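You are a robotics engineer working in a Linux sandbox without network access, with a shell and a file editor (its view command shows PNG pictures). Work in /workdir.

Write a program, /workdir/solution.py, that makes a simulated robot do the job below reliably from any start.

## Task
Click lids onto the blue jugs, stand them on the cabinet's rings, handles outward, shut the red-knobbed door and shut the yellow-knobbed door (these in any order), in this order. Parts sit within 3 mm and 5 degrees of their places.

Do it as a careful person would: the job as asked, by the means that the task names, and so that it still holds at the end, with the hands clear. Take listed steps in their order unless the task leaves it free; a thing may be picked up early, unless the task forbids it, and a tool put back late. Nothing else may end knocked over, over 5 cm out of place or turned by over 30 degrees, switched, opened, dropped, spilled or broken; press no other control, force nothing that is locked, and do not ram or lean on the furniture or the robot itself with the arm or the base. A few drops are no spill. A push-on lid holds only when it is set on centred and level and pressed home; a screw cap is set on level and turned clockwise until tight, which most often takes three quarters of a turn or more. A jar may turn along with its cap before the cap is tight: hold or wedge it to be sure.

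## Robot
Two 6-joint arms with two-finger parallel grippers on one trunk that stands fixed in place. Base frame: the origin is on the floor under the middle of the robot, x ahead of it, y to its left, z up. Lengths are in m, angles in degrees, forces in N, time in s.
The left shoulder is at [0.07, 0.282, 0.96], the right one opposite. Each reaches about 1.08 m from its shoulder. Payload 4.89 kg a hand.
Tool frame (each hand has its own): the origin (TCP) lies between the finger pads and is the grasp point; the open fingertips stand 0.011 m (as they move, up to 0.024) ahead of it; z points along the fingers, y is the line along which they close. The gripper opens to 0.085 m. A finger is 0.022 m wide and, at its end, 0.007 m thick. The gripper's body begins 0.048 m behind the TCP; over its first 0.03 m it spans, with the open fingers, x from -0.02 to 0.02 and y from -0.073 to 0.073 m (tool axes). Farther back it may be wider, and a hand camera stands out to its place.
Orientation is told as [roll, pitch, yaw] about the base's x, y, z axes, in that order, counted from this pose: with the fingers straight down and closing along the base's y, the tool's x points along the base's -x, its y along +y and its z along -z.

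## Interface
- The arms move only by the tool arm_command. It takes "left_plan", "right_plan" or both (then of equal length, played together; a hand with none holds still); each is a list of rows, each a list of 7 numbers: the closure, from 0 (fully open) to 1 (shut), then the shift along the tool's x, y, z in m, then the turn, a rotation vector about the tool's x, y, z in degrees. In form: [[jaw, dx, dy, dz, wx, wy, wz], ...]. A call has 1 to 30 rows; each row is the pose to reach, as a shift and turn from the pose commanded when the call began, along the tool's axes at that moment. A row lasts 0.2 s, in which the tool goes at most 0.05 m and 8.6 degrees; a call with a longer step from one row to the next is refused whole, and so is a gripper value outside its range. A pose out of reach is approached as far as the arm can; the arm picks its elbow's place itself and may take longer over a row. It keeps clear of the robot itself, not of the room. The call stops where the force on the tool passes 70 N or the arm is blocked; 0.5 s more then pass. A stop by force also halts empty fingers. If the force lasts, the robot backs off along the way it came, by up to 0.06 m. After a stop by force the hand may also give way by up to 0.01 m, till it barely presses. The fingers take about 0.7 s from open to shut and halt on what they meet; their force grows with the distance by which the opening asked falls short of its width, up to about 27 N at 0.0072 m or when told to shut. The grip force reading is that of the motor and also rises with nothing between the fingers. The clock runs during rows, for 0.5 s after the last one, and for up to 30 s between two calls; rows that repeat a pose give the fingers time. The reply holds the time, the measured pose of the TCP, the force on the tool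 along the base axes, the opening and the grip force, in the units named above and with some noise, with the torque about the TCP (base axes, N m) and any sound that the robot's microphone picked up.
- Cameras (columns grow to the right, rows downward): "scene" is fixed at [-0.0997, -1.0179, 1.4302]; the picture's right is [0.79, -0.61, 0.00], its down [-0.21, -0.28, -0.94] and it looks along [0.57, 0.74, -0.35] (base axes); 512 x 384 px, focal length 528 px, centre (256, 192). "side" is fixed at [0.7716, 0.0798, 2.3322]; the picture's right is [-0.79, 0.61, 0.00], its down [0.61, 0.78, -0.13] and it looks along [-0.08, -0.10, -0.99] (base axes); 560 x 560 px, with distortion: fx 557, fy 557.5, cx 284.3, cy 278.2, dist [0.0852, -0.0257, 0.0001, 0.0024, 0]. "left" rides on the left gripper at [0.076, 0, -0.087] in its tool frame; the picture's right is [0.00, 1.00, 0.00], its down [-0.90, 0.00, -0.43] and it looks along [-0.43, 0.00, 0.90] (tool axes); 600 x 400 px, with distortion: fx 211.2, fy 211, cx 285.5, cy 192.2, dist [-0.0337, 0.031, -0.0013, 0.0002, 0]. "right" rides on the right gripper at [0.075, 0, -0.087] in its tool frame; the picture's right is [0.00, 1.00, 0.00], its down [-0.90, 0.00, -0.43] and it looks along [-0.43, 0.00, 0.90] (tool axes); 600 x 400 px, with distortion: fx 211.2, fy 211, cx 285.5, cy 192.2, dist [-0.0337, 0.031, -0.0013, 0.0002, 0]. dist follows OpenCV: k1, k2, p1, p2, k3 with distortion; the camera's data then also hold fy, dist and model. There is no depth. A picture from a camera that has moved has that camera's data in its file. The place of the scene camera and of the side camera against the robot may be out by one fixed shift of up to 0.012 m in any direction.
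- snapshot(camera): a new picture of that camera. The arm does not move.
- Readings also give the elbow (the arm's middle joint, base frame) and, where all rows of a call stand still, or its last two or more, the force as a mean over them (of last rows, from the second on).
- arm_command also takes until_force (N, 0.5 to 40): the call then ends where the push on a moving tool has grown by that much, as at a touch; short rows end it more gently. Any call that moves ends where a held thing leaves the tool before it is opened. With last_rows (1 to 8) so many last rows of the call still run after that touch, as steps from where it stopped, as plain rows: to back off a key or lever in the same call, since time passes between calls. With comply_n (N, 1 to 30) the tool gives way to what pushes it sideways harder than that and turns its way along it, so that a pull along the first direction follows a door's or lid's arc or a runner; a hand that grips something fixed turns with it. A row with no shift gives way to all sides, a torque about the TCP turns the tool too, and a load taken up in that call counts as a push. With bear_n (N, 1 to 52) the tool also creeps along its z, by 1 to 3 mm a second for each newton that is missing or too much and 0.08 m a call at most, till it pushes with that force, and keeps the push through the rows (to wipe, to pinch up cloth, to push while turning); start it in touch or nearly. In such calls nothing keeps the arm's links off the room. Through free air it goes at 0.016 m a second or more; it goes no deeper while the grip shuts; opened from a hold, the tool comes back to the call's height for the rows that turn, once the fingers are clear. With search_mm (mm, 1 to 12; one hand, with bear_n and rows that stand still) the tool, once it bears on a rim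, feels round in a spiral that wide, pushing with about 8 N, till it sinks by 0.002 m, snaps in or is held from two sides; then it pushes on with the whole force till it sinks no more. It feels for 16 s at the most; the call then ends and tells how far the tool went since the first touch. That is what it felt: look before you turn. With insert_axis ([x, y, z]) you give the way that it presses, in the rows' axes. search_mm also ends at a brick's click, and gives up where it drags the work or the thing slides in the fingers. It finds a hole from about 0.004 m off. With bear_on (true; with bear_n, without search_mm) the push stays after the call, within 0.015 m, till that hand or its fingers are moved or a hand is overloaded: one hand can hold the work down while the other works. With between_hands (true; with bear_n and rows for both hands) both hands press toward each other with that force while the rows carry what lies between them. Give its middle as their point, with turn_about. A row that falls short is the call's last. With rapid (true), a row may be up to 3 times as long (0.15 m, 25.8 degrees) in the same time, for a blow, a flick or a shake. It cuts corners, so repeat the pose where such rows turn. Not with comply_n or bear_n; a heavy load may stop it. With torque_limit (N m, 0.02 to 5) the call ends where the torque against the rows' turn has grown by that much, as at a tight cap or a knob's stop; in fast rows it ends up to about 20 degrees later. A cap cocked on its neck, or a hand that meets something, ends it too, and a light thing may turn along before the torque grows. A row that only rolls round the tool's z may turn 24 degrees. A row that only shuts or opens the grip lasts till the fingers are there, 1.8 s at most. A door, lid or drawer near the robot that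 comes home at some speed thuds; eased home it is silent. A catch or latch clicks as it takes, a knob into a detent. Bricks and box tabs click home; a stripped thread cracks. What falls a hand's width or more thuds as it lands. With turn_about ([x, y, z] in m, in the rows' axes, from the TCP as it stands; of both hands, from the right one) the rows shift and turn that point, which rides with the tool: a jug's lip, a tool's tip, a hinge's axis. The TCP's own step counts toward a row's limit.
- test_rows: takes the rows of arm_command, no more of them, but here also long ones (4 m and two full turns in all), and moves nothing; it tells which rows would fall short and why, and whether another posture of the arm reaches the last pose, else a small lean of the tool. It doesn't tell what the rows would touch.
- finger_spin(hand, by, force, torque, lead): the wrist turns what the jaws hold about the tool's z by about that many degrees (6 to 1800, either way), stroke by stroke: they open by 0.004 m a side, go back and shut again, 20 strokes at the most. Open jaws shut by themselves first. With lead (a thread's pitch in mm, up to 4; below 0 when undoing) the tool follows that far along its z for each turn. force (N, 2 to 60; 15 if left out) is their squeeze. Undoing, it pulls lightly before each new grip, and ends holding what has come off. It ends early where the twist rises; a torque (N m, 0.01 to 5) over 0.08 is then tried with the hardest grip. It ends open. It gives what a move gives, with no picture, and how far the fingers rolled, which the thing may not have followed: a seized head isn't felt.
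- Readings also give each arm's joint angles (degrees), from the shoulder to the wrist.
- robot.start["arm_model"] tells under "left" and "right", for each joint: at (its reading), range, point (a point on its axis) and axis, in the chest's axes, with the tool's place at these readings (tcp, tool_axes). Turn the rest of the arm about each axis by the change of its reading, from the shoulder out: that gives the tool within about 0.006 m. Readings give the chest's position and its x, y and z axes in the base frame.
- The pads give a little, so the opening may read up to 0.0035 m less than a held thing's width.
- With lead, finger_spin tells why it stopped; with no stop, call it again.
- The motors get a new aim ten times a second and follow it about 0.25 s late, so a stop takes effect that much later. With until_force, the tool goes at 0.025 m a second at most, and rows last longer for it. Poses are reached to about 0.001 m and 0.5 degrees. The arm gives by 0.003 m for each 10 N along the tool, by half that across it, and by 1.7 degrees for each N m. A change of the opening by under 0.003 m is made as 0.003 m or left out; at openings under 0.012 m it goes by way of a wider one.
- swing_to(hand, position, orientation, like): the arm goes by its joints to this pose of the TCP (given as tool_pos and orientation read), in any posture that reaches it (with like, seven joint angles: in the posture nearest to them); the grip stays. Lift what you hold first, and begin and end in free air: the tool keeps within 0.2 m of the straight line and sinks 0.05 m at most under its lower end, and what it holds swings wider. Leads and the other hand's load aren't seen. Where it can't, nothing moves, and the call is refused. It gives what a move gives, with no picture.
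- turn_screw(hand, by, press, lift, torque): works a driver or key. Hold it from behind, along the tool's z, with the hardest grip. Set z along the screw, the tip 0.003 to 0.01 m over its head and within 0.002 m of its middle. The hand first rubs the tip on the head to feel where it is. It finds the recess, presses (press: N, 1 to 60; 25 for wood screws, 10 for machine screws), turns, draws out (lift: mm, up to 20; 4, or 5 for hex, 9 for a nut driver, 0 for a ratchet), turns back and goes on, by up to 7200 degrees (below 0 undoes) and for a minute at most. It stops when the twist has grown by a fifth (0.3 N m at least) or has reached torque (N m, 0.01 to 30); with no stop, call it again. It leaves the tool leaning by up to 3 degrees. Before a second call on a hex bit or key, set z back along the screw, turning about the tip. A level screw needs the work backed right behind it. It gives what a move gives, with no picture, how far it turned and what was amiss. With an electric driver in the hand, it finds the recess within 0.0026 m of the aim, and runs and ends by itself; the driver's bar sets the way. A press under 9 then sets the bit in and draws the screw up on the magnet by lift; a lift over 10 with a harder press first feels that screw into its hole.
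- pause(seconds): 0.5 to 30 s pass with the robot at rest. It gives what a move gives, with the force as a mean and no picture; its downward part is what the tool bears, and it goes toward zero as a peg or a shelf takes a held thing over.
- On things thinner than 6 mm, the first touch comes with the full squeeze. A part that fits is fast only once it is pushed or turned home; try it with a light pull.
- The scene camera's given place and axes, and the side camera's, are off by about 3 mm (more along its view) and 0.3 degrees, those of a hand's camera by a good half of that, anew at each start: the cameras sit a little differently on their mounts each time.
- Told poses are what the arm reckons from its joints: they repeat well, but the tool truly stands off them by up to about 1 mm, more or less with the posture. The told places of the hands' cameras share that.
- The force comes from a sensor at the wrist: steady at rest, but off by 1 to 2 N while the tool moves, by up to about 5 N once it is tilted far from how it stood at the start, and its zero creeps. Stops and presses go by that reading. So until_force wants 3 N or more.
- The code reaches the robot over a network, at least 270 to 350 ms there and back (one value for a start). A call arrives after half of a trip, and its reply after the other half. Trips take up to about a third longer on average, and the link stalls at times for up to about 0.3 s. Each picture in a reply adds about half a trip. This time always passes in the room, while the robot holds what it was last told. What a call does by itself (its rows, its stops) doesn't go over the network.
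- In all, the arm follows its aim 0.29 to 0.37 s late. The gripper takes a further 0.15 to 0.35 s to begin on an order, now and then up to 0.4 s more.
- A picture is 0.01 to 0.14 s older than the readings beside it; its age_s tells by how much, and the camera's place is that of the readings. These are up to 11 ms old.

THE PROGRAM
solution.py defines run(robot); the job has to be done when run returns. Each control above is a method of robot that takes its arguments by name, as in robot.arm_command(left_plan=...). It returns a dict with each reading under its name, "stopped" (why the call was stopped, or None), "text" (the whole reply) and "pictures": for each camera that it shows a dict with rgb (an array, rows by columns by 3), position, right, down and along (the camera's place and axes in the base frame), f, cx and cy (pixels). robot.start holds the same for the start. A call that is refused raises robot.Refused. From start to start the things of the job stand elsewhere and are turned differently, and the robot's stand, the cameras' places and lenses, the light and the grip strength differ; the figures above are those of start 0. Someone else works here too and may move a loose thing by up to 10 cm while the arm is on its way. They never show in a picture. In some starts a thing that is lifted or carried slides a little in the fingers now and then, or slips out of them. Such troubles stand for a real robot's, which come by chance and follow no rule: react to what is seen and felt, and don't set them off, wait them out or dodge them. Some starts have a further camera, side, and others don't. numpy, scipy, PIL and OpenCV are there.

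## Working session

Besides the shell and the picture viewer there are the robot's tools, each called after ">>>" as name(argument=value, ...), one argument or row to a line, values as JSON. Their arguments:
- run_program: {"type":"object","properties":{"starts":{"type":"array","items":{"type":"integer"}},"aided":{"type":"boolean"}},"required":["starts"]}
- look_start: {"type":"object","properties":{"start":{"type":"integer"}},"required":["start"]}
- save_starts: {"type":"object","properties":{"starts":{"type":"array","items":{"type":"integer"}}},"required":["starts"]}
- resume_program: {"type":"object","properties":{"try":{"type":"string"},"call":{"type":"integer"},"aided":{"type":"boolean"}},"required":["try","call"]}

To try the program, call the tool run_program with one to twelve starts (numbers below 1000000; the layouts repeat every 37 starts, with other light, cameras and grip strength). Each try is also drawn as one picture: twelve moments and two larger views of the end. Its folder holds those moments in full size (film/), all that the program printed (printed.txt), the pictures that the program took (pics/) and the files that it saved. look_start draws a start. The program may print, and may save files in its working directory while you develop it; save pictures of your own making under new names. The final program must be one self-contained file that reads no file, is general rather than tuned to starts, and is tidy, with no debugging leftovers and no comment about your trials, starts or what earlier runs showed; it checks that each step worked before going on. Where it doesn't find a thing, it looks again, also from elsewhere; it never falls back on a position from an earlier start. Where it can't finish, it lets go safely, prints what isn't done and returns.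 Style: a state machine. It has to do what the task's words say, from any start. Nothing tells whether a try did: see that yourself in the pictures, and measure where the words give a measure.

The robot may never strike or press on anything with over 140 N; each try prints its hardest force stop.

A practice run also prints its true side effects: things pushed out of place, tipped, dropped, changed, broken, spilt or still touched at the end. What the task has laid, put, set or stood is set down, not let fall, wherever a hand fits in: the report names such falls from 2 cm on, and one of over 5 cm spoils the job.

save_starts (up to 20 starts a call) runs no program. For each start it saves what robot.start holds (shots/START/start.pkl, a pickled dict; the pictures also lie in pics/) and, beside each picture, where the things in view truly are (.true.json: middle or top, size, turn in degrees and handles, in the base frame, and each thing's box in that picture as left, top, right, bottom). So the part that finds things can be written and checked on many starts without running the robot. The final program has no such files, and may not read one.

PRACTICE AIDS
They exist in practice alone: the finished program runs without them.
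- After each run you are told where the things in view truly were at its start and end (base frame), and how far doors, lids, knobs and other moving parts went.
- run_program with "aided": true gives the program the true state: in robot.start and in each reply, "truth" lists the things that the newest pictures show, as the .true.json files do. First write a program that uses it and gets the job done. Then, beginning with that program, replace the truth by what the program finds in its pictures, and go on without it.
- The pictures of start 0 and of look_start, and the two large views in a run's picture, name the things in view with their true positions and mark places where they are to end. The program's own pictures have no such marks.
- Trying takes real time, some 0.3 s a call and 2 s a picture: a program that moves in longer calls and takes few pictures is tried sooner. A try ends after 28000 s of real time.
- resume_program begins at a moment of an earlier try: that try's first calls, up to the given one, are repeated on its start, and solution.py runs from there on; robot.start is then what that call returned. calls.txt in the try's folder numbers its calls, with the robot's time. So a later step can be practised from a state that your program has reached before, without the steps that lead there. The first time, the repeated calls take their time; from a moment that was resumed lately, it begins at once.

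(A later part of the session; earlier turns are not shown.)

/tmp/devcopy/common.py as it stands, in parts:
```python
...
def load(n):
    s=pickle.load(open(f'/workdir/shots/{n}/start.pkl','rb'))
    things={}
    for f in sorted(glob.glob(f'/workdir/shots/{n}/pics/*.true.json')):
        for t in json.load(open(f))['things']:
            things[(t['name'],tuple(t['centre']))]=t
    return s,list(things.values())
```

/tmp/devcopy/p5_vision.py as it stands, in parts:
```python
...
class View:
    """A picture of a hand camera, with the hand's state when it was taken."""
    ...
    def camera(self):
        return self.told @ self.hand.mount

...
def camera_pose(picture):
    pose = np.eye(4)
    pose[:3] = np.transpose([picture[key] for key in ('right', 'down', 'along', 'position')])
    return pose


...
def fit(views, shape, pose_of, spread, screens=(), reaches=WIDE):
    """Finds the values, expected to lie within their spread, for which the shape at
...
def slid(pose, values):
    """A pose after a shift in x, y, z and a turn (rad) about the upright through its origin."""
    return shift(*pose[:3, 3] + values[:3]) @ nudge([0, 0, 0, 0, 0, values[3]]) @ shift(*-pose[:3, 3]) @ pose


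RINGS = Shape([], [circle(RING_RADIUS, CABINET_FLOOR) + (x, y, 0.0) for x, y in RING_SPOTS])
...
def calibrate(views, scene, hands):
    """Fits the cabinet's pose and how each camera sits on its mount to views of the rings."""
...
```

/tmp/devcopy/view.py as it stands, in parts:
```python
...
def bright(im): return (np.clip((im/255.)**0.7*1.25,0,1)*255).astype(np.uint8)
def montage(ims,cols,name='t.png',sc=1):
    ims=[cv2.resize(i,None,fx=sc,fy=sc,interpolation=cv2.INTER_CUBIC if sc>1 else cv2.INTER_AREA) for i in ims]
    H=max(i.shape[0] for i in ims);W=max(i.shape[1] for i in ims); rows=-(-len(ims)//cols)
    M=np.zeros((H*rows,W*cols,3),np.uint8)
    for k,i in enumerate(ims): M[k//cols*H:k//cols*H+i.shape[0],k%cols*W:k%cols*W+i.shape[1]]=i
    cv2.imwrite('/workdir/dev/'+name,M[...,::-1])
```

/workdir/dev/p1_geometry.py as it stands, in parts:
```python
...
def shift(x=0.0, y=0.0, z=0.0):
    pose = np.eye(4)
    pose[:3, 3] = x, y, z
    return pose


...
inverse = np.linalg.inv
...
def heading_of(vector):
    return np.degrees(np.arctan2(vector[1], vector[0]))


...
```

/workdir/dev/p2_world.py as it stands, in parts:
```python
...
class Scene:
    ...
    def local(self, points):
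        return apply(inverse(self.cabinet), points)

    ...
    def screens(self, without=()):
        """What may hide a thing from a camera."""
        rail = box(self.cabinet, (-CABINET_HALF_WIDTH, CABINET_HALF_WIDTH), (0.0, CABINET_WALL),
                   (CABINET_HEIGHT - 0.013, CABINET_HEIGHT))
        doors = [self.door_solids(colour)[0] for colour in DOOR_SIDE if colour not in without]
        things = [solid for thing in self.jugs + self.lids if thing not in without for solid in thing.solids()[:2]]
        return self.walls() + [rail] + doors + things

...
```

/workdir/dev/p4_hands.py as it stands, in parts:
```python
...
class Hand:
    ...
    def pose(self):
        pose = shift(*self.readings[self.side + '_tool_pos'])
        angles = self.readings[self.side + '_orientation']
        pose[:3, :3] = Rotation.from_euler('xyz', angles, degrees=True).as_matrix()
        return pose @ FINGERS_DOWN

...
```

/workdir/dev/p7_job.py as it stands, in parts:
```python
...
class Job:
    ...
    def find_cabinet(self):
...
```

View /workdir/runs/026_start309/film.png

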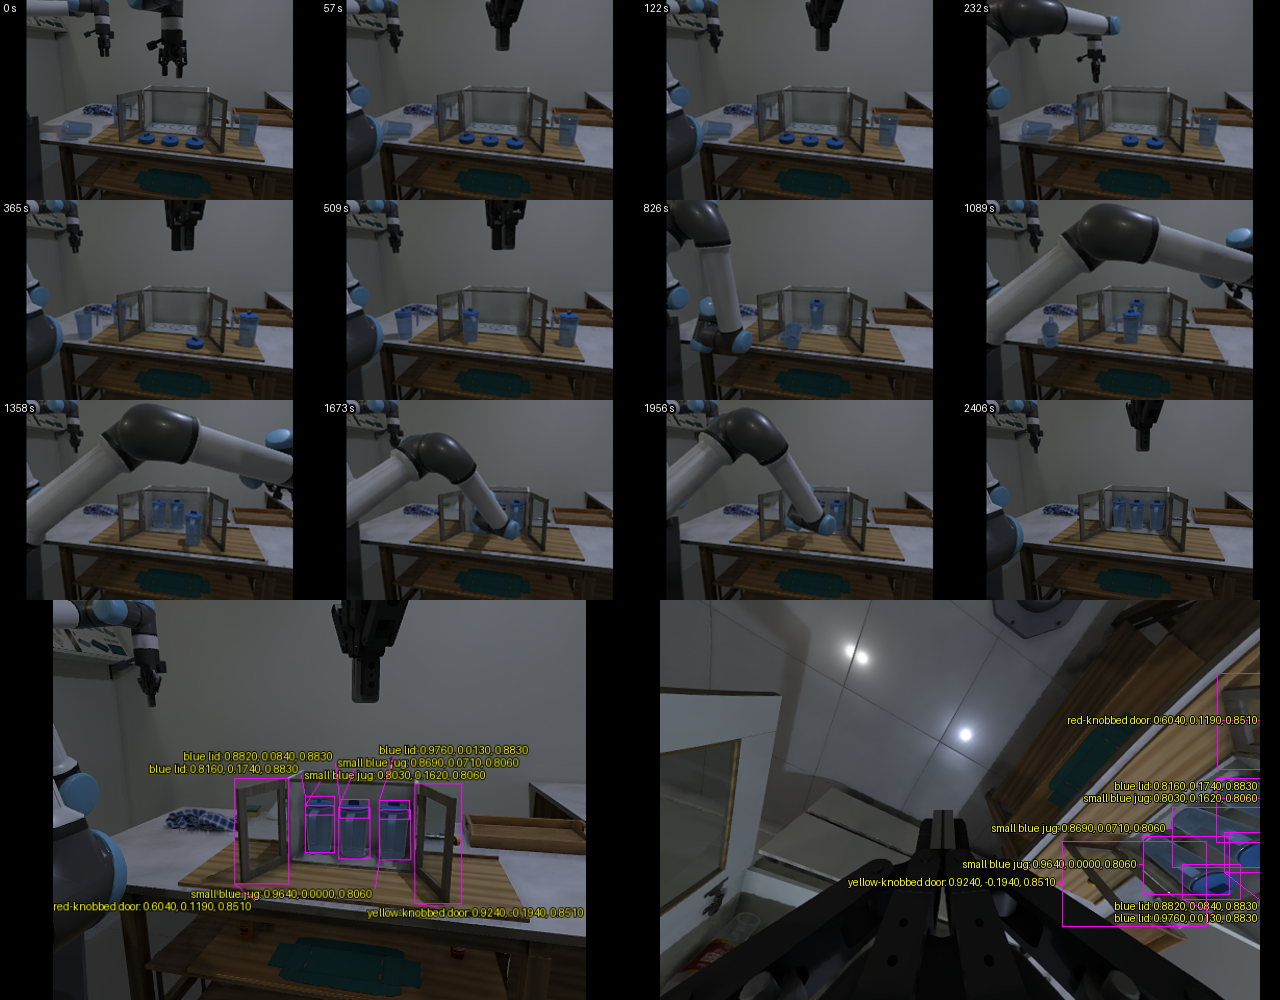

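```bash
cd /workdir/runs/026_start309; ls; ls pics | wc -l; head -5 calls.txt | cut -c1-250; grep -n -i "slip\|left the\|stop" calls.txt | cut -c1-220 | head -60
```

```text
calls.txt
film
film.png
pics
printed.txt
solution.py
554
1 1.9 s arm_command
2 5.6 s arm_command
3 7.9 s arm_command
4 8.2 s snapshot
5 10.5 s arm_command
```

```bash
cd /workdir/runs/026_start309; ls pics | grep png | tr '\n' ' ' | cut -c1-400; echo; ls film; cat pics/$(ls pics | grep json | tail -1) | head -c 700; echo; python3 - <<'E'
import glob,json,numpy as np
calls=[l.split() for l in open('calls.txt')]
snaps=[(int(c[0]),float(c[1])) for c in calls if c[3]=='snapshot']
F=sorted([f for f in glob.glob('pics/*.json') if '/000_' not in f],key=lambda f:int(f.split('/')[-1].split('_')[0]))
print(len(snaps),len(F))
for (n,t),f in zip(snaps,F):
    if 1250<t<2150:
        j=json.load(open(f)); print(n,t,f.split('/')[-1][:-5],np.round(j['position'],3),np.round(j['along'],2))
E
```

```text
000_left.png 000_right.png 000_scene.png 000_side.png 005_left.png 010_right.png 015_left.png 017_left.png 020_left.png 023_left.png 025_left.png 028_left.png 030_left.png 035_right.png 037_right.png 041_right.png 044_right.png 047_right.png 049_right.png 052_right.png 056_left.png 059_left.png 065_right.png 067_right.png 070_right.png 074_right.png 079_right.png 080_right.png 082_right.png 084_ri

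00_0s.png
01_57s.png
02_122s.png
03_232s.png
04_365s.png
05_509s.png
06_826s.png
07_1089s.png
08_1358s.png
09_1673s.png
10_1956s.png
11_2406s.png
{"position": [0.9172, -0.4796, 1.0234], "right": [-0.2656, 0.9641, -0.0023], "down": [0.3337, 0.0943, 0.9379], "along": [0.9045, 0.2484, -0.3468], "f": 211.2, "cx": 285.5, "cy": 192.2, "fy": 211.0, "dist": [-0.0337, 0.031, -0.0013, 0.0002, 0], "model": "radial", "age_s": 0.032}
273 273
476 1251.9 527_right [ 0.843 -0.115  0.817] [0.67 0.66 0.35]
496 1298.7 548_left [ 0.538 -0.147  1.163] [ 0.47  0.47 -0.75]
498 1302.5 550_left [0.496 0.121 1.162] [ 0.47  0.47 -0.75]
500 1305.6 552_left [0.319 0.157 1.162] [ 0.47  0.47 -0.75]
502 1308.5 554_left [0.27  0.32  1.161] [ 0.47  0.47 -0.75]
507 1319.7 559_right [ 0.652 -0.26   1.162] [ 0.47  0.47 -0.75]
509 1323.2 561_right [ 0.86  -0.363  1.102] [ 0.58  0.58 -0.57]
511 1326.3 563_right [ 0.895 -0.54   1.101] [ 0.58  0.58 -0.57]
513 1329.4 565_right [ 0.917 -0.478  1.021] [ 0.9   0.24 -0.35]
517 1364.5 570_right [ 0.788 -0.17   1.058] [ 0.33  0.33 -0.88]
520 1370.4 573_right [ 0.66  -0.287  0.852] [0.73 0.69 0.01]
523 1376.2 576_right [ 0.7   -0.251  0.826] [0.72 0.69 0.01]
526 1380.9 579_right [ 0.7   -0.25   0.856] [0.72 0.69 0.  ]
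528 1383.2 581_right [ 0.713 -0.242  0.856] [0.71 0.7  0.01]
532 1394.2 585_right [ 0.83  -0.125  0.855] [0.71 0.7  0.01]
537 1403.0 590_right [ 0.83  -0.126  0.835] [0.71 0.7  0.01]
541 1409.6 594_right [ 0.834 -0.122  0.835] [0.71 0.7  0.01]
545 1416.0 598_right [ 0.835 -0.118  0.835] [0.71 0.7  0.01]
549 1422.6 602_right [ 0.835 -0.114  0.835] [0.71 0.7  0.01]
553 1429.7 607_right [ 0.834 -0.111  0.835] [0.71 0.7  0.01]
557 1436.8 611_right [ 0.835 -0.108  0.835] [0.71 0.7  0.02]
559 1439.7 613_right [ 0.797 -0.144  0.861] [0.71 0.71 0.01]
564 1455.4 618_left [0.869 0.072 1.159] [-0.    0.23 -0.97]
570 1473.0 624_right [0.87  0.073 1.159] [-0.17 -0.17 -0.97]
575 1489.0 629_left [ 0.536 -0.147  1.162] [ 0.47  0.47 -0.75]
577 1492.7 631_left [0.495 0.121 1.162] [ 0.47  0.47 -0.75]
579 1495.8 633_left [0.319 0.157 1.162] [ 0.47  0.47 -0.75]
581 1498.7 635_left [0.268 0.318 1.162] [ 0.47  0.47 -0.75]
584 1506.7 639_right [ 0.651 -0.26   1.163] [ 0.47  0.47 -0.75]
586 1510.2 641_right [ 0.859 -0.362  1.102] [ 0.58  0.59 -0.56]
588 1513.3 643_right [ 0.895 -0.539  1.102] [ 0.58  0.59 -0.56]
590 1516.4 645_right [ 0.917 -0.477  1.024] [ 0.91  0.24 -0.35]
594 1553.7 649_right [ 0.79  -0.156  0.899] [ 0.7   0.7  -0.11]
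597 1557.5 652_right [ 0.796 -0.14   0.861] [0.73 0.68 0.01]
600 1563.1 655_right [ 0.834 -0.104  0.835] [0.73 0.68 0.01]
604 1572.3 659_right [ 0.718 -0.22   0.854] [0.74 0.68 0.01]
606 1574.7 661_right [ 0.715 -0.241  0.853] [0.71 0.7  0.01]
610 1585.5 665_right [ 0.835 -0.123  0.838] [0.71 0.7  0.12]
614 1592.7 670_right [ 0.835 -0.123  0.82 ] [0.71 0.7  0.12]
618 1598.6 674_right [ 0.834 -0.121  0.82 ] [0.71 0.7  0.12]
622 1604.8 678_right [ 0.837 -0.12   0.82 ] [0.71 0.7  0.12]
626 1610.8 682_right [ 0.84  -0.118  0.82 ] [0.71 0.7  0.12]
630 1616.7 686_right [ 0.845 -0.116  0.82 ] [0.71 0.7  0.12]
632 1619.5 688_right [ 0.805 -0.156  0.839] [0.71 0.7  0.12]
636 1633.5 692_left [0.871 0.073 1.159] [-0.    0.23 -0.97]
641 1649.6 697_right [0.872 0.074 1.159] [-0.17 -0.17 -0.97]
645 1660.9 701_right [0.723 0.09  1.116] [ 0.66 -0.   -0.75]
648 1667.7 704_right [ 0.719 -0.084  0.862] [0.7  0.72 0.01]
651 1673.5 708_right [ 0.758 -0.045  0.836] [0.69 0.72 0.  ]
655 1682.4 712_right [ 0.641 -0.162  0.858] [0.69 0.72 0.  ]
657 1684.8 714_right [ 0.634 -0.164  0.856] [0.71 0.7  0.  ]
661 1695.7 718_right [ 0.751 -0.047  0.856] [0.71 0.7  0.  ]
667 1706.2 724_right [ 0.751 -0.047  0.836] [0.7  0.71 0.  ]
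671 1712.3 728_right [ 0.755 -0.045  0.836] [0.7  0.71 0.  ]
675 1718.9 732_right [ 0.76  -0.043  0.836] [0.7  0.71 0.  ]
679 1725.8 736_right [ 0.764 -0.041  0.836] [0.7  0.71 0.  ]
683 1732.1 740_right [ 0.764 -0.041  0.836] [0.71 0.71 0.  ]
687 1738.7 744_right [ 0.765 -0.041  0.836] [0.71 0.71 0.  ]
689 1741.6 746_right [ 0.726 -0.079  0.862] [0.71 0.71 0.  ]
691 1744.6 748_right [ 0.629 -0.012  0.898] [ 0.7   0.7  -0.12]
693 1746.8 750_right [0.638 0.002 0.861] [0.71 0.7  0.  ]
696 1752.5 753_right [0.676 0.04  0.835] [0.71 0.7  0.  ]
700 1761.1 757_right [ 0.56  -0.077  0.856] [0.71 0.7  0.  ]
702 1763.5 760_right [ 0.554 -0.083  0.856] [0.71 0.7  0.  ]
706 1774.3 764_right [0.67  0.034 0.856] [0.71 0.7  0.  ]
711 1783.7 769_right [0.672 0.033 0.835] [0.71 0.71 0.01]
715 1790.4 773_right [0.676 0.036 0.835] [0.71 0.71 0.01]
719 1796.4 777_right [0.681 0.037 0.835] [0.71 0.71 0.01]
723 1802.8 781_right [0.682 0.042 0.835] [0.71 0.71 0.01]
727 1809.6 785_right [0.684 0.044 0.835] [0.71 0.71 0.01]
731 1815.2 789_right [0.686 0.045 0.834] [0.71 0.71 0.01]
733 1818.1 791_right [0.647 0.008 0.859] [0.71 0.71 0.01]
740 1840.2 798_left [ 0.539 -0.148  1.162] [ 0.47  0.47 -0.75]
742 1844.0 800_left [0.495 0.12  1.162] [ 0.47  0.47 -0.75]
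745 1848.7 803_left [0.318 0.156 1.162] [ 0.47  0.47 -0.75]
747 1851.7 805_left [0.269 0.319 1.161] [ 0.47  0.47 -0.75]
751 1862.1 810_right [ 0.651 -0.26   1.162] [ 0.47  0.46 -0.75]
753 1865.6 812_right [ 0.858 -0.362  1.101] [ 0.58  0.58 -0.57]
755 1868.7 814_right [ 0.894 -0.54   1.101] [ 0.58  0.58 -0.57]
757 1871.8 816_right [ 0.916 -0.478  1.022] [ 0.9   0.24 -0.35]
760 1907.0 819_right [0.738 0.05  1.114] [ 0.64  0.17 -0.75]
763 1913.4 822_right [ 0.729 -0.079  0.86 ] [0.7  0.72 0.  ]
766 1919.2 825_right [ 0.77  -0.043  0.835] [0.69 0.73 0.  ]
770 1928.6 829_right [ 0.653 -0.159  0.855] [0.69 0.73 0.  ]
772 1931.0 831_right [ 0.633 -0.165  0.855] [ 0.7   0.71 -0.  ]
776 1942.0 835_right [ 0.75  -0.049  0.854] [ 0.7   0.71 -0.  ]
782 1953.3 841_right [ 0.75  -0.049  0.841] [ 0.7   0.71 -0.04]
784 1956.3 844_right [ 0.712 -0.087  0.87 ] [ 0.7   0.71 -0.04]
790 1975.7 850_left [ 0.538 -0.148  1.162] [ 0.47  0.47 -0.75]
792 1979.5 852_left [0.493 0.121 1.162] [ 0.47  0.47 -0.75]
794 1982.6 854_left [0.317 0.156 1.161] [ 0.47  0.47 -0.75]
797 1987.2 857_left [0.269 0.32  1.162] [ 0.47  0.47 -0.75]
801 1996.9 861_right [ 0.65  -0.259  1.162] [ 0.47  0.47 -0.75]
803 2000.5 863_right [ 0.859 -0.362  1.102] [ 0.58  0.58 -0.57]
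805 2003.6 865_right [ 0.894 -0.538  1.101] [ 0.58  0.58 -0.57]
808 2008.2 868_right [ 0.917 -0.479  1.022] [ 0.9   0.24 -0.35]
813 2053.3 873_left [ 0.538 -0.147  1.162] [ 0.47  0.47 -0.75]
815 2057.2 875_left [0.494 0.121 1.161] [ 0.47  0.47 -0.75]
817 2060.3 878_left [0.318 0.156 1.162] [ 0.47  0.47 -0.75]
820 2064.8 881_left [0.269 0.319 1.162] [ 0.47  0.47 -0.75]
823 2072.6 884_right [ 0.651 -0.261  1.161] [ 0.47  0.46 -0.75]
825 2076.1 886_right [ 0.859 -0.364  1.102] [ 0.58  0.58 -0.57]
827 2079.3 888_right [ 0.895 -0.541  1.102] [ 0.58  0.58 -0.57]
829 2082.5 890_right [ 0.917 -0.479  1.023] [ 0.9   0.25 -0.35]
834 2127.6 895_left [ 0.538 -0.147  1.162] [ 0.47  0.47 -0.75]
836 2131.3 897_left [0.495 0.122 1.162] [ 0.47  0.47 -0.75]
838 2134.6 899_left [0.318 0.157 1.162] [ 0.47  0.47 -0.75]
840 2137.5 901_left [0.268 0.319 1.161] [ 0.47  0.47 -0.75]
843 2145.3 904_right [ 0.65  -0.261  1.161] [ 0.47  0.47 -0.75]
845 2148.8 906_right [ 0.859 -0.364  1.102] [ 0.58  0.59 -0.57]
```

```bash
cd /workdir/runs/026_start309; python3 - <<'E'
import cv2,numpy as np,glob
ims=[]
for n in (585,590,594,602,611,724,740,769,789):
    im=cv2.imread(glob.glob(f'pics/{n}_*.png')[0]).astype(float); im=np.clip(im*min(3,150/np.percentile(im,80)),0,255).astype(np.uint8)
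    im=cv2.resize(im[120:400,110:490],None,fx=1.35,fy=1.35,interpolation=cv2.INTER_CUBIC); cv2.putText(im,str(n),(5,18),0,0.6,(0,255,255),1); ims.append(im)
cv2.imwrite('/workdir/dev/t.png',np.vstack([np.hstack(ims[k:k+3]) for k in (0,3,6)]))
E
```

```text
(no output)
```

View /workdir/dev/t.png

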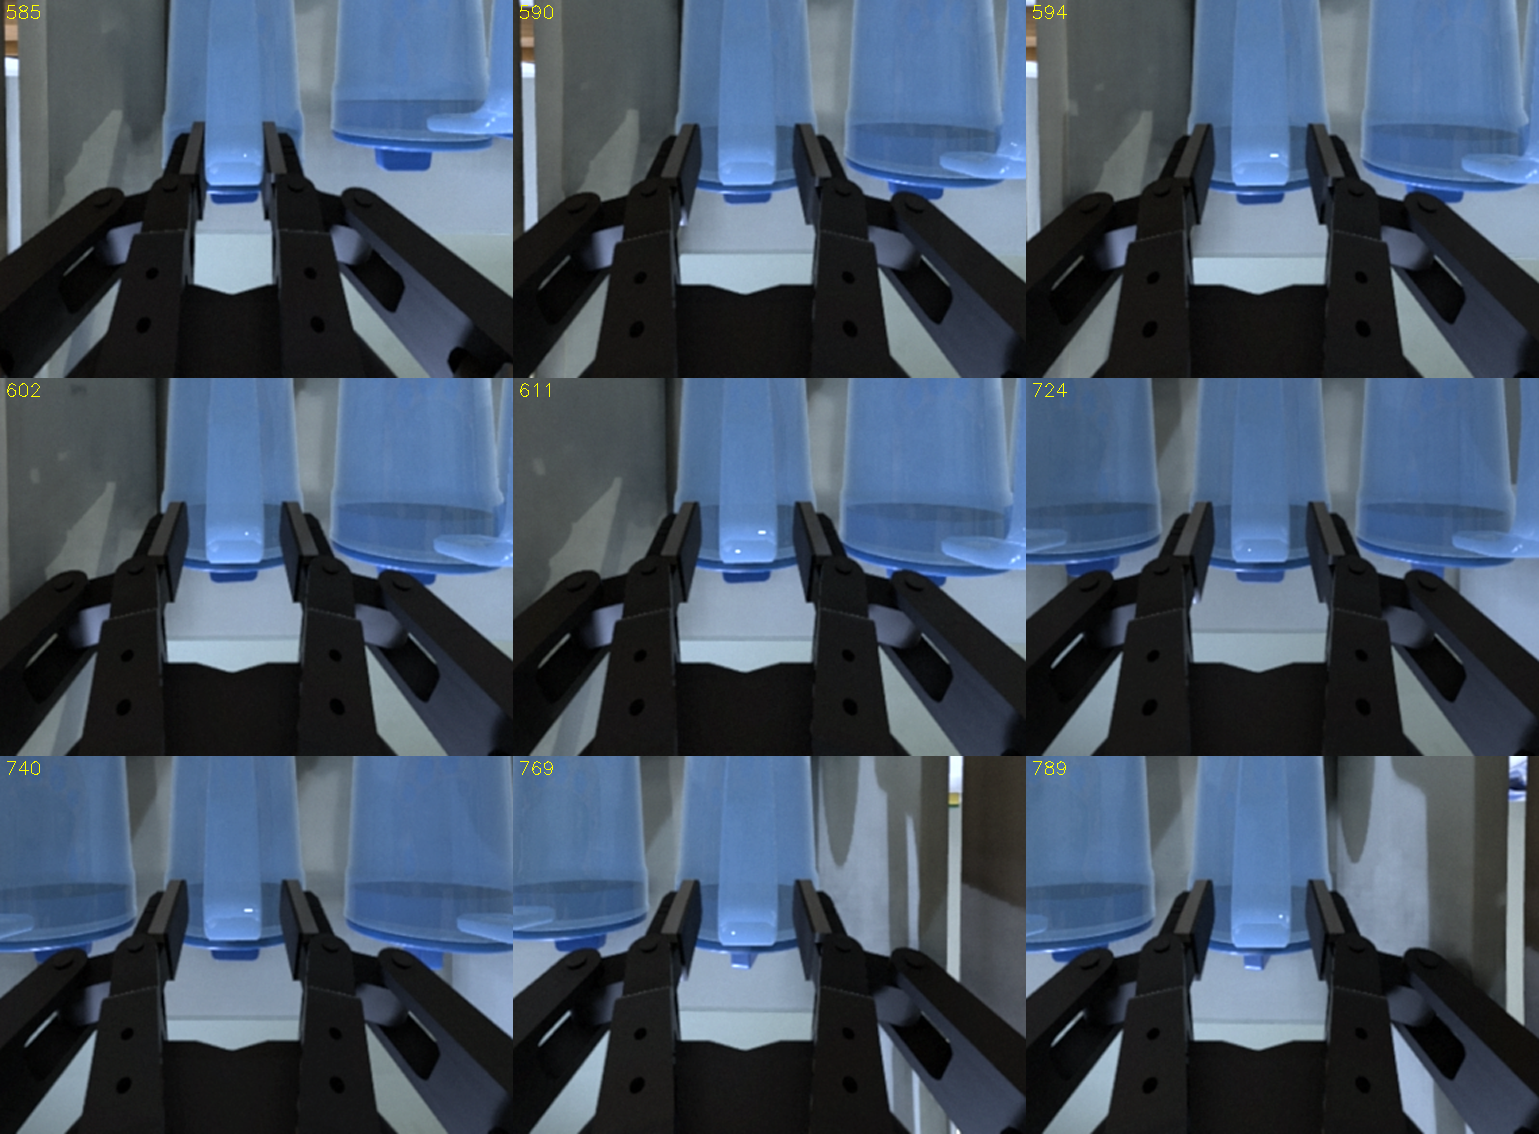

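```bash
cd /workdir/runs/026_start309; python3 - <<'E'
import cv2,numpy as np,glob
ims=[]
for n in (585,590,594,602,611,724,740,769,789,527):
    im=cv2.imread(glob.glob(f'pics/{n}_*.png')[0]).astype(float); im=np.clip(im*min(3,150/np.percentile(im,80)),0,255).astype(np.uint8)
    im=cv2.resize(im[0:110,160:420],None,fx=2.5,fy=2.5,interpolation=cv2.INTER_CUBIC); cv2.putText(im,str(n),(5,18),0,0.6,(0,255,255),1); ims.append(im)
cv2.imwrite('/workdir/dev/t.png',np.vstack([np.hstack(ims[k:k+2]) for k in (0,2,4,6,8)]))
E
```

```text
(no output)
```

View /workdir/dev/t.png

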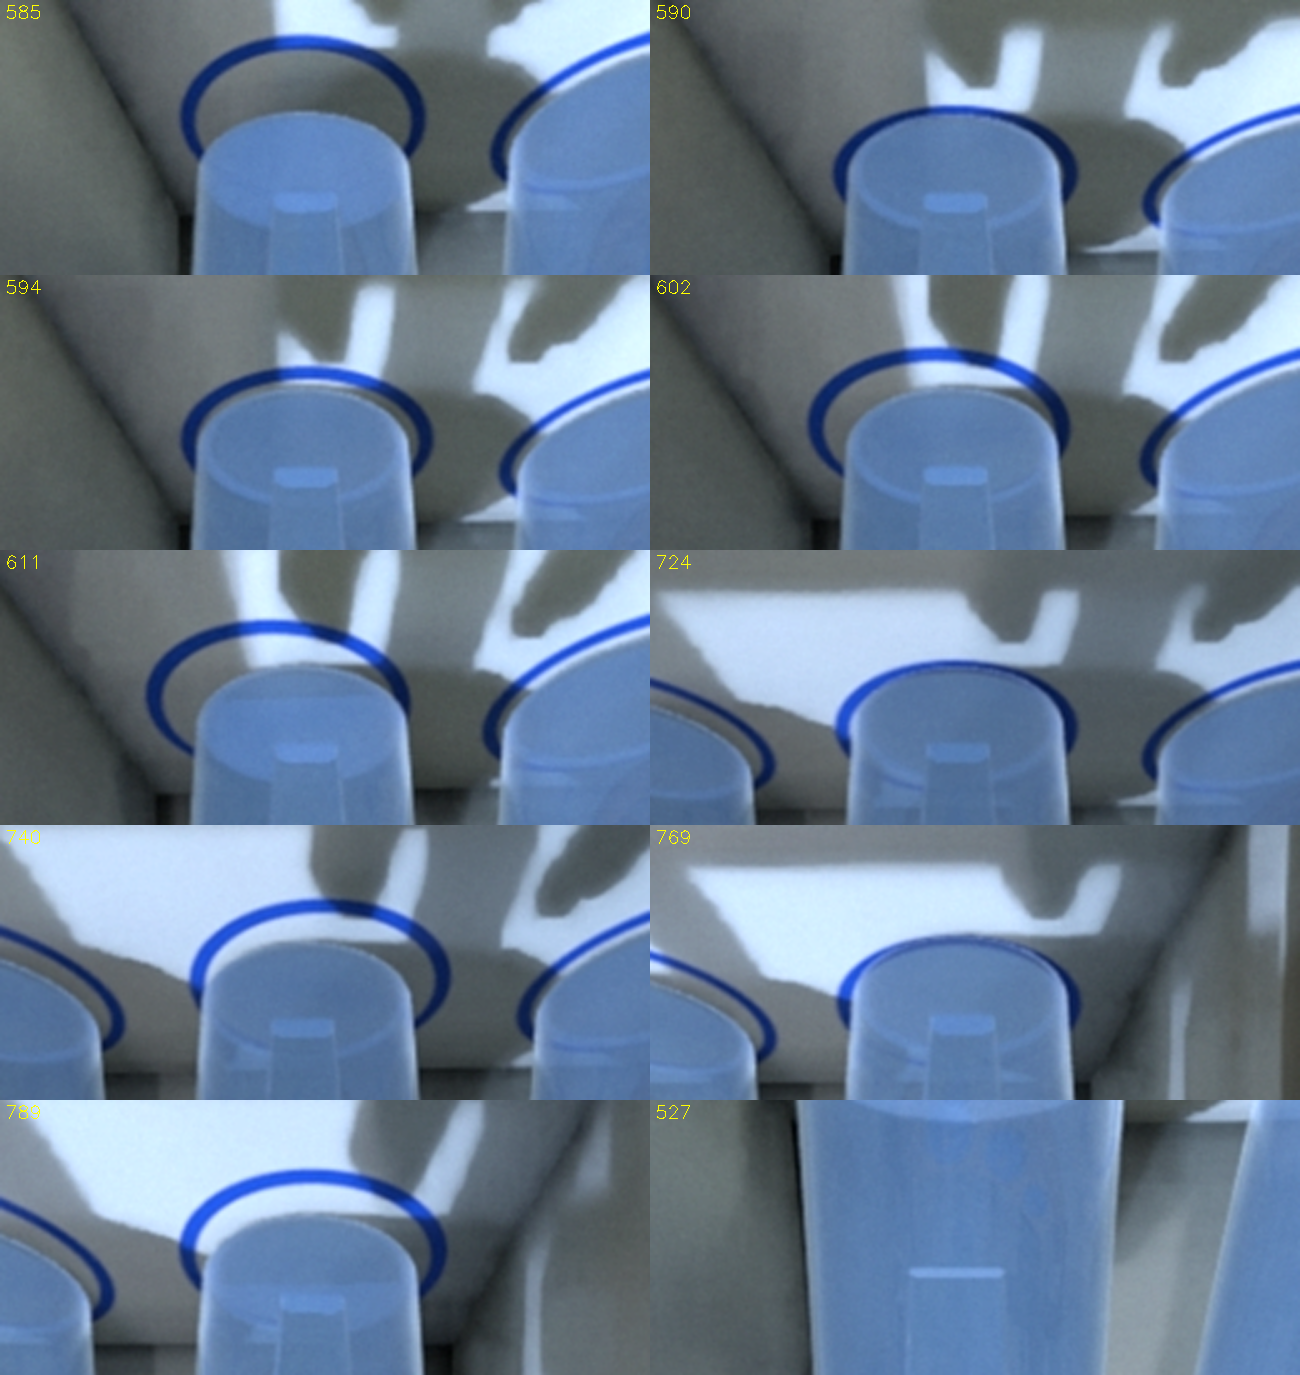

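```bash
cd /workdir/dev; cat vlib.py truth.py lib.py; cat > ulib.py <<'E'
from vlib import *
import glob,json
np.set_printoptions(precision=1, suppress=True, linewidth=200)
class UH:
    def __init__(s,side): s.side=side; s.mount=np.eye(4)
MOUNT=np.eye(4); MOUNT[:3]=np.transpose([[0,1,0],[-0.9026,0,-0.4305],[-0.4305,0,0.9026],[0.0755,0,-0.087]])
def upics(run):
    calls=[l.split() for l in open(f'/workdir/runs/{run}/calls.txt')]
    snaps=[(int(c[0]),float(c[1])) for c in calls if c[3]=='snapshot']
    F=sorted([f for f in glob.glob(f'/workdir/runs/{run}/pics/*.json') if '/000_' not in f],key=lambda f:int(f.split('/')[-1].split('_')[0]))
    return [dict(n=n,t=t,file=f[:-5]+'.png',k=int(f.split('/')[-1].split('_')[0]),side=f.split('_')[-1][:-5],pic=json.load(open(f))) for (n,t),f in zip(snaps,F)]
def uview(d,hands,width=0.0):
    h=hands[d['side']]; h.pose=camera_pose(d['pic'])@inverse(MOUNT); h.width=width
    p=dict(d['pic']); p['rgb']=cv2.imread(d['file'])[...,::-1].copy(); v=View(p,h); v.rgb=p['rgb']; v.d=d; return v
E
cat > q26.py <<'E'
from ulib import *
D=upics('026_start309'); H={s:UH(s) for s in ('left','right')}
V=[uview(d,H) for d in D[:2]]; S=Scene(find_cabinet(V)); S.doors=dict(red=112,yellow=112)
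V=[uview(d,H) for d in D[2:16]]; f=calibrate(V,S,list(H.values())); print(f.support,S.cabinet[:3,3]*1000,heading_of(S.cabinet[:3,0]))
for d in D[16:]:
    v=uview(d,H,0.02); f=fit([v],RINGS,lambda x,_:slid(S.cabinet,x),(0.005,0.005,0.0003,0.01),S.screens(),(5.,3.,2.,2.))
    if f.count>40 and f.support>0.42: print(d['k'],d['t'],d['side'],'sup %.2f'%f.support,f.count,(inverse(S.cabinet)@f.pose@shift(0,0.095))[:2,3]*1000-[0,95],'%.1f'%np.degrees(f.values[3]),S.local(v.camera[:3,3])*1000)
E
OMP_NUM_THREADS=1 python3 q26.py | awk '$2>500 && $2<1500'
```

```text
from lib import *
from view import *
import time
class FH:
    def __init__(s,side): s.side=side; s.mount=np.eye(4)
def views_of(run):
    D=pickle.load(open(f'/workdir/runs/{run}/dump.pkl','rb')); H={k:FH(k) for k in('left','right')}; V=[]
    for d in D:
        h=H[d['side']]; h.pose=d['tool']; h.width=d['width']; v=View(d['pic'],h); v.rgb=d['pic']['rgb']; v.tag=d['tag']; v.truth=d.get('truth'); v.d=d; V.append(v)
    return V,H
def start_of(run): return int(run.split('start')[1])
R8=['008_start%d'%n for n in (0,3,8,16,21,28,32,35)]
def bluepic(v): return cv2.cvtColor(np.clip(128+v.blue*400,0,255).astype(np.uint8),cv2.COLOR_GRAY2RGB)
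def crop(im,c,r,sc):
    M=np.float32([[sc,0,r*sc-c[0]*sc],[0,sc,r*sc-c[1]*sc]]); return cv2.warpAffine(im,M,(2*r*sc,2*r*sc),flags=cv2.INTER_CUBIC),M
def dots(im,px,M=None,col=(255,0,0),r=1):
    if M is not None: px=px@M[:,:2].T+M[:,2]
    for p in px: cv2.circle(im,tuple(int(round(x*8)) for x in p),r*8,col,-1,cv2.LINE_AA,3)
np.set_printoptions(precision=2,suppress=True,linewidth=200)
def calibrated(run):
    V,H=views_of(run); s,T=load(start_of(run)); S=truth_scene(T); S2=Scene(S.cabinet.copy(),dict(S.doors))
    calibrate([v for v in V if v.tag in('calib','first','survey')],S2,list(H.values()))
    return V,H,S,S2
def overlay(v,shape,pose,screens=(),r=None,sc=4,f=None,size=450):
    p,n,l=shape.outline(v,pose); seen=v.sees(apply(pose,p),screens); px=v.project(apply(pose,p))
    c=(px.min(0)+px.max(0))/2; r=int(np.ptp(px,axis=0).max()/2+8)
    im,M=crop((f or (lambda v:bright(v.rgb)))(v),c,r,6); k=size/im.shape[0]; im=cv2.resize(im,(size,size),interpolation=cv2.INTER_AREA); M=M*k
    dots(im,px[seen],M); dots(im,px[~seen],M,(255,255,0)); return im
def compare(things,S):
    out=[]; T=S.jugs+S.lids; used=set()
    for t in things:
        m=min(T,key=lambda u:np.linalg.norm(u.middle-t.middle)+(type(u)!=type(t))); d=np.linalg.norm(m.middle-t.middle)*1000
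        if d<30: used.add(m)
        out.append('%s%s %.2f d%.1f%s'%('FALSE ' if d>=30 else '','L' if isinstance(t,Lid) else ('J' if t.upright else 'lyJ')+'+'*t.lidded,getattr(t,'support',0),d,'' if isinstance(t,Lid) else ' a%.0f'%gap(m.pose,t.pose)[1]))
    return ' | '.join(out)+''.join(' MISSING %s%s'%(type(m).__name__,S.local(m.middle)) for m in T if m not in used)
def truth_jug(t):
    c=np.array(t['centre']); hp=np.array(t['handles'][0])
    if t['tilt']<30:
        h=t['yaw']-90; a=c-0.0178*turn(Z,h)[:3,0]
        return standing(a[0],a[1],round(c[2]-0.0735,4)-0.0005,h)
    best=None
    for side in LYING_WAYS:
        for h in t['yaw']-90+np.arange(-20,20,0.5):
            P=lying(0,0,0.71,h,side); cc=apply(P,[0.0178,0,0.0735]); hh=apply(P,[0.0805,0,0.093])
            e=np.linalg.norm(((hh-cc)-(hp-c)))+0.001*max(0,abs(wrap(h-(t['yaw']-90)))-15)
            if best is None or e<best[0]: best=(e,shift(*(c-cc)[:2])@P,side,h,cc[2],hh[2])
    return best[1]
def truth_scene(T):
    D={t['name']:t for t in T}
    r=np.array(D['red-knobbed door']['pivot']);y=np.array(D['yellow-knobbed door']['pivot'])
    S=Scene(standing(*((r+y)/2),round(heading_of(y-r))))
    S.doors={'red':D['red-knobbed door']['now'],'yellow':D['yellow-knobbed door']['now']}
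    S.jugs=[Jug(truth_jug(t)) for t in T if t['name']=='small blue jug']
    S.lids=[Lid(standing(*t['centre'][:2],t['centre'][2]-0.023,t['yaw']+90)) for t in T if t['name']=='blue lid']
    return S
import glob
exec(''.join(open(f).read() for f in sorted(glob.glob('/workdir/dev/p[0-9]_*.py')))+open('/workdir/dev/truth.py').read())
from common import *
245 517.0 right sup 0.93 126 [1.7 0.9] 0.0 [ -81.6 -144.   336.2]
248 523.0 right sup 0.83 144 [0.5 1.3] 0.1 [   6.9 -295.9  128.7]
251 528.7 right sup 0.80 120 [1.2 0.3] -0.1 [ -20.7 -249.3  103.6]
254 533.7 right sup 0.83 119 [1.1 0.7] -0.1 [ -20.6 -248.8  134.1]
264 557.9 left sup 0.98 126 [0.4 0.5] -0.1 [ -79.5 -310.4  439.4]
266 561.6 left sup 0.96 103 [ 0.7 -0.2] 0.0 [-300.7 -152.3  440.5]
270 566.2 left sup 0.92 41 [0.3 0.5] 0.0 [-449.1 -251.1  439.8]
276 579.4 right sup 0.98 128 [0.1 0.8] 0.0 [  77.2 -311.   440.8]
278 583.0 right sup 0.98 119 [-0.9 -0.4] 0.0 [ 297.7 -237.9  379.9]
280 586.1 right sup 0.89 50 [-0.9  0.2] 0.1 [ 447.7 -337.9  380. ]
286 626.6 right sup 0.98 135 [1.7 1.4] 0.0 [ -38.9 -189.2  334.2]
288 632.4 right sup 0.98 95 [-0.3  1.8] -0.0 [-152.3 -170.1  334.2]
311 705.7 right sup 0.51 132 [0.1 0.6] -0.1 [ 188.6 -206.4  281.4]
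314 713.3 right sup 0.96 134 [-1.7  0.9] 0.0 [  54.2 -115.4  335.7]
317 719.2 right sup 0.89 106 [-0.6  1.6] 0.0 [ -95.9 -201.3  158.2]
320 724.8 right sup 0.94 89 [-1.   2.6] -0.1 [ -53.2 -176.7  124.1]
323 729.7 right sup 0.95 90 [-1.1  2. ] -0.1 [ -53.4 -177.1  153.4]
325 734.1 right sup 0.54 144 [-0.1  1. ] 0.1 [   0.  -260.6  152.6]
330 744.9 right sup 0.82 144 [-0.3  0.1] 0.0 [ -1.4 -95.8 152.9]
336 755.5 right sup 0.82 144 [-0.2  0.4] 0.0 [ -1.4 -95.1 133.1]
338 758.4 right sup 0.85 144 [-0.2  0.3] 0.0 [  -1.2 -144.2  167. ]
382 861.1 left sup 0.85 127 [0.4 0.7] -0.1 [ -80.2 -310.4  439.7]
384 864.9 left sup 0.54 103 [0.6 0.2] 0.1 [-299.6 -150.8  440.3]
386 868.0 left sup 0.66 41 [0.6 0.6] 0.0 [-449.3 -252.2  439.7]
394 882.3 right sup 0.87 129 [0.1 0.3] 0.0 [  77.5 -311.   441.3]
396 885.8 right sup 0.76 119 [-0.3 -0.6] -0.0 [ 297.6 -237.2  381.1]
398 889.0 right sup 0.78 50 [-0.9  0.1] 0.0 [ 447.2 -337.4  381.6]
422 1002.6 right sup 0.43 127 [1.5 4.9] -0.1 [  49.2 -120.8  171. ]
433 1030.5 left sup 0.70 122 [0.1 0.6] -0.1 [ -79.6 -310.9  440.3]
436 1034.3 left sup 0.54 103 [0.9 0.4] 0.1 [-298.9 -150.3  439.8]
445 1052.2 right sup 0.76 132 [0.6 0. ] 0.1 [  78.5 -311.3  441.1]
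447 1055.7 right sup 0.75 119 [-0.6 -0.4] 0.0 [ 298.4 -237.2  381.7]
449 1058.9 right sup 0.80 47 [-0.9 -0.2] -0.1 [ 448.1 -337.3  380.8]
457 1097.0 right sup 0.71 121 [-0.9  1. ] -0.1 [ -59.9 -118.1  336.2]
460 1103.4 right sup 0.68 142 [0.1 1.5] -0.3 [-209.8 -202.5  107.1]
463 1108.9 right sup 0.65 122 [-0.6  1. ] -0.3 [-160.5 -173.7   88.8]
466 1113.1 right sup 0.66 115 [-0.2  1.1] -0.2 [-160.8 -174.1  119.4]
468 1117.5 right sup 0.52 144 [0.4 0.9] 0.0 [-116.3 -251.4  119.7]
472 1128.5 right sup 0.52 73 [ 0.4 -0.3] -0.0 [-117.   -86.3  119.4]
478 1139.1 right sup 0.63 110 [ 0.4 -0.7] -0.4 [-115.7  -87.4   98.8]
480 1141.9 right sup 0.72 133 [0.1 0.2] -0.1 [-117.2 -144.1  116.3]
505 1202.7 left sup 0.54 50 [0.1 1. ] 0.0 [-154.4 -145.8  331.3]
511 1218.1 right sup 0.58 134 [2.1 1.5] -0.1 [ -55.3 -119.5  335.6]
514 1224.0 right sup 0.62 96 [0.5 1.1] -0.0 [  96.9 -206.8  128.6]
517 1229.9 right sup 0.61 75 [0.8 1.4] 0.1 [  50.4 -179.9  103.5]
520 1234.3 right sup 0.62 74 [0.7 1.1] 0.1 [  50.6 -179.9  133.1]
523 1240.9 right sup 0.45 144 [0.1 0.1] -0.0 [ 111.9 -240.    97.1]
548 1298.7 left sup 0.68 119 [-0.1  6.5] 0.1 [ -79.8 -310.1  440.7]
550 1302.5 left sup 0.46 102 [0.8 5.7] 0.4 [-298.6 -150.1  439.9]
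559 1319.7 right sup 0.51 125 [0.6 6. ] 0.1 [  77.6 -310.7  440.5]
561 1323.2 right sup 0.48 118 [-0.6  5. ] 0.4 [ 298.2 -237.   380. ]
570 1364.5 right sup 0.47 95 [-0.8  5.9] 0.4 [ 110.6 -151.1  335.7]
581 1383.2 right sup 0.42 144 [0.1 5.4] 0.1 [ 108.6 -255.1  133.6]
585 1394.2 right sup 0.51 125 [-0.6  5.4] 0.5 [108.8 -89.7 133.2]
590 1403.0 right sup 0.56 127 [-0.8  5.2] 0.2 [109.1 -90.4 112.9]
594 1409.6 right sup 0.56 125 [-0.8  4.8] 0.6 [109.8 -85.3 113.1]
598 1416.0 right sup 0.56 124 [-0.9  5.1] 0.6 [107.1 -81.4 113.2]
602 1422.6 right sup 0.57 124 [-1.   5.2] 0.5 [104.2 -78.5 113.2]
607 1429.7 right sup 0.57 124 [-0.8  5.2] 0.5 [101.7 -77.5 113.2]
611 1436.8 right sup 0.56 124 [-1.2  7.4] 1.0 [ 99.9 -74.4 112.7]
613 1439.7 right sup 0.59 144 [-1.1  7.5] 1.0 [  99.1 -126.6  138.8]
629 1489.0 left sup 0.47 118 [-0.8  7.8] 0.2 [ -80.6 -311.4  440.2]
```

```bash
cd /workdir/dev; cat > upic.py <<'E'
from ulib import *
D={d['k']:d for d in upics(sys.argv[1])}; ims=[]
for k in map(int,sys.argv[2].split(',')):
    im=bright(cv2.imread(D[k]['file'])[...,::-1].copy()).copy(); cv2.putText(im,'%d %.0fs #%d'%(k,D[k]['t'],D[k]['n']),(5,18),0,0.6,(255,255,0),1); ims.append(im)
    print(k,np.round(D[k]['pic']['position'],3)*1000,np.array(D[k]['pic']['along'])*100)
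montage(ims,3 if len(ims)>4 else 2)
E
python3 upic.py 026_start309 511,514,517,520,523,527; sed -n 460,497p /workdir/runs/026_start309/calls.txt | tr '\n' ';'
```

```text
511 [ 694.  -28. 1058.] [-11.4  45.1 -88.5]
514 [ 739. -197.  850.] [-25.7  96.6   0.8]
517 [ 726. -145.  825.] [-25.7  96.6   0.8]
520 [ 726. -146.  855.] [-25.7  96.6   0.7]
523 [ 726. -233.  819.] [66.1 66.6 34.6]
527 [ 843. -115.  817.] [66.6 66.  34.8]
460 1218.1 s snapshot;461 1222.1 s arm_command;462 1223.6 s arm_command;463 1224.0 s snapshot;464 1225.9 s arm_command;465 1229.5 s arm_command;466 1229.9 s snapshot;467 1231.9 s arm_command;468 1233.9 s arm_command;469 1234.3 s snapshot;470 1237.8 s arm_command;471 1240.6 s arm_command;472 1240.9 s snapshot;473 1243.0 s arm_command;474 1249.9 s arm_command;475 1251.6 s arm_command;476 1251.9 s snapshot;477 1253.9 s arm_command;478 1255.5 s arm_command;479 1257.0 s arm_command;480 1259.7 s arm_command;481 1262.9 s arm_command;482 1265.8 s arm_command;483 1268.8 s arm_command;484 1270.9 s arm_command;485 1272.4 s arm_command;486 1274.0 s arm_command;487 1277.3 s arm_command;488 1279.0 s arm_command;489 1281.1 s arm_command;490 1286.3 s arm_command;491 1287.8 s arm_command;492 1289.3 s arm_command;493 1291.1 s arm_command;494 1296.8 s arm_command;495 1298.4 s arm_command;496 1298.7 s snapshot;497 1302.1 s arm_command;
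```

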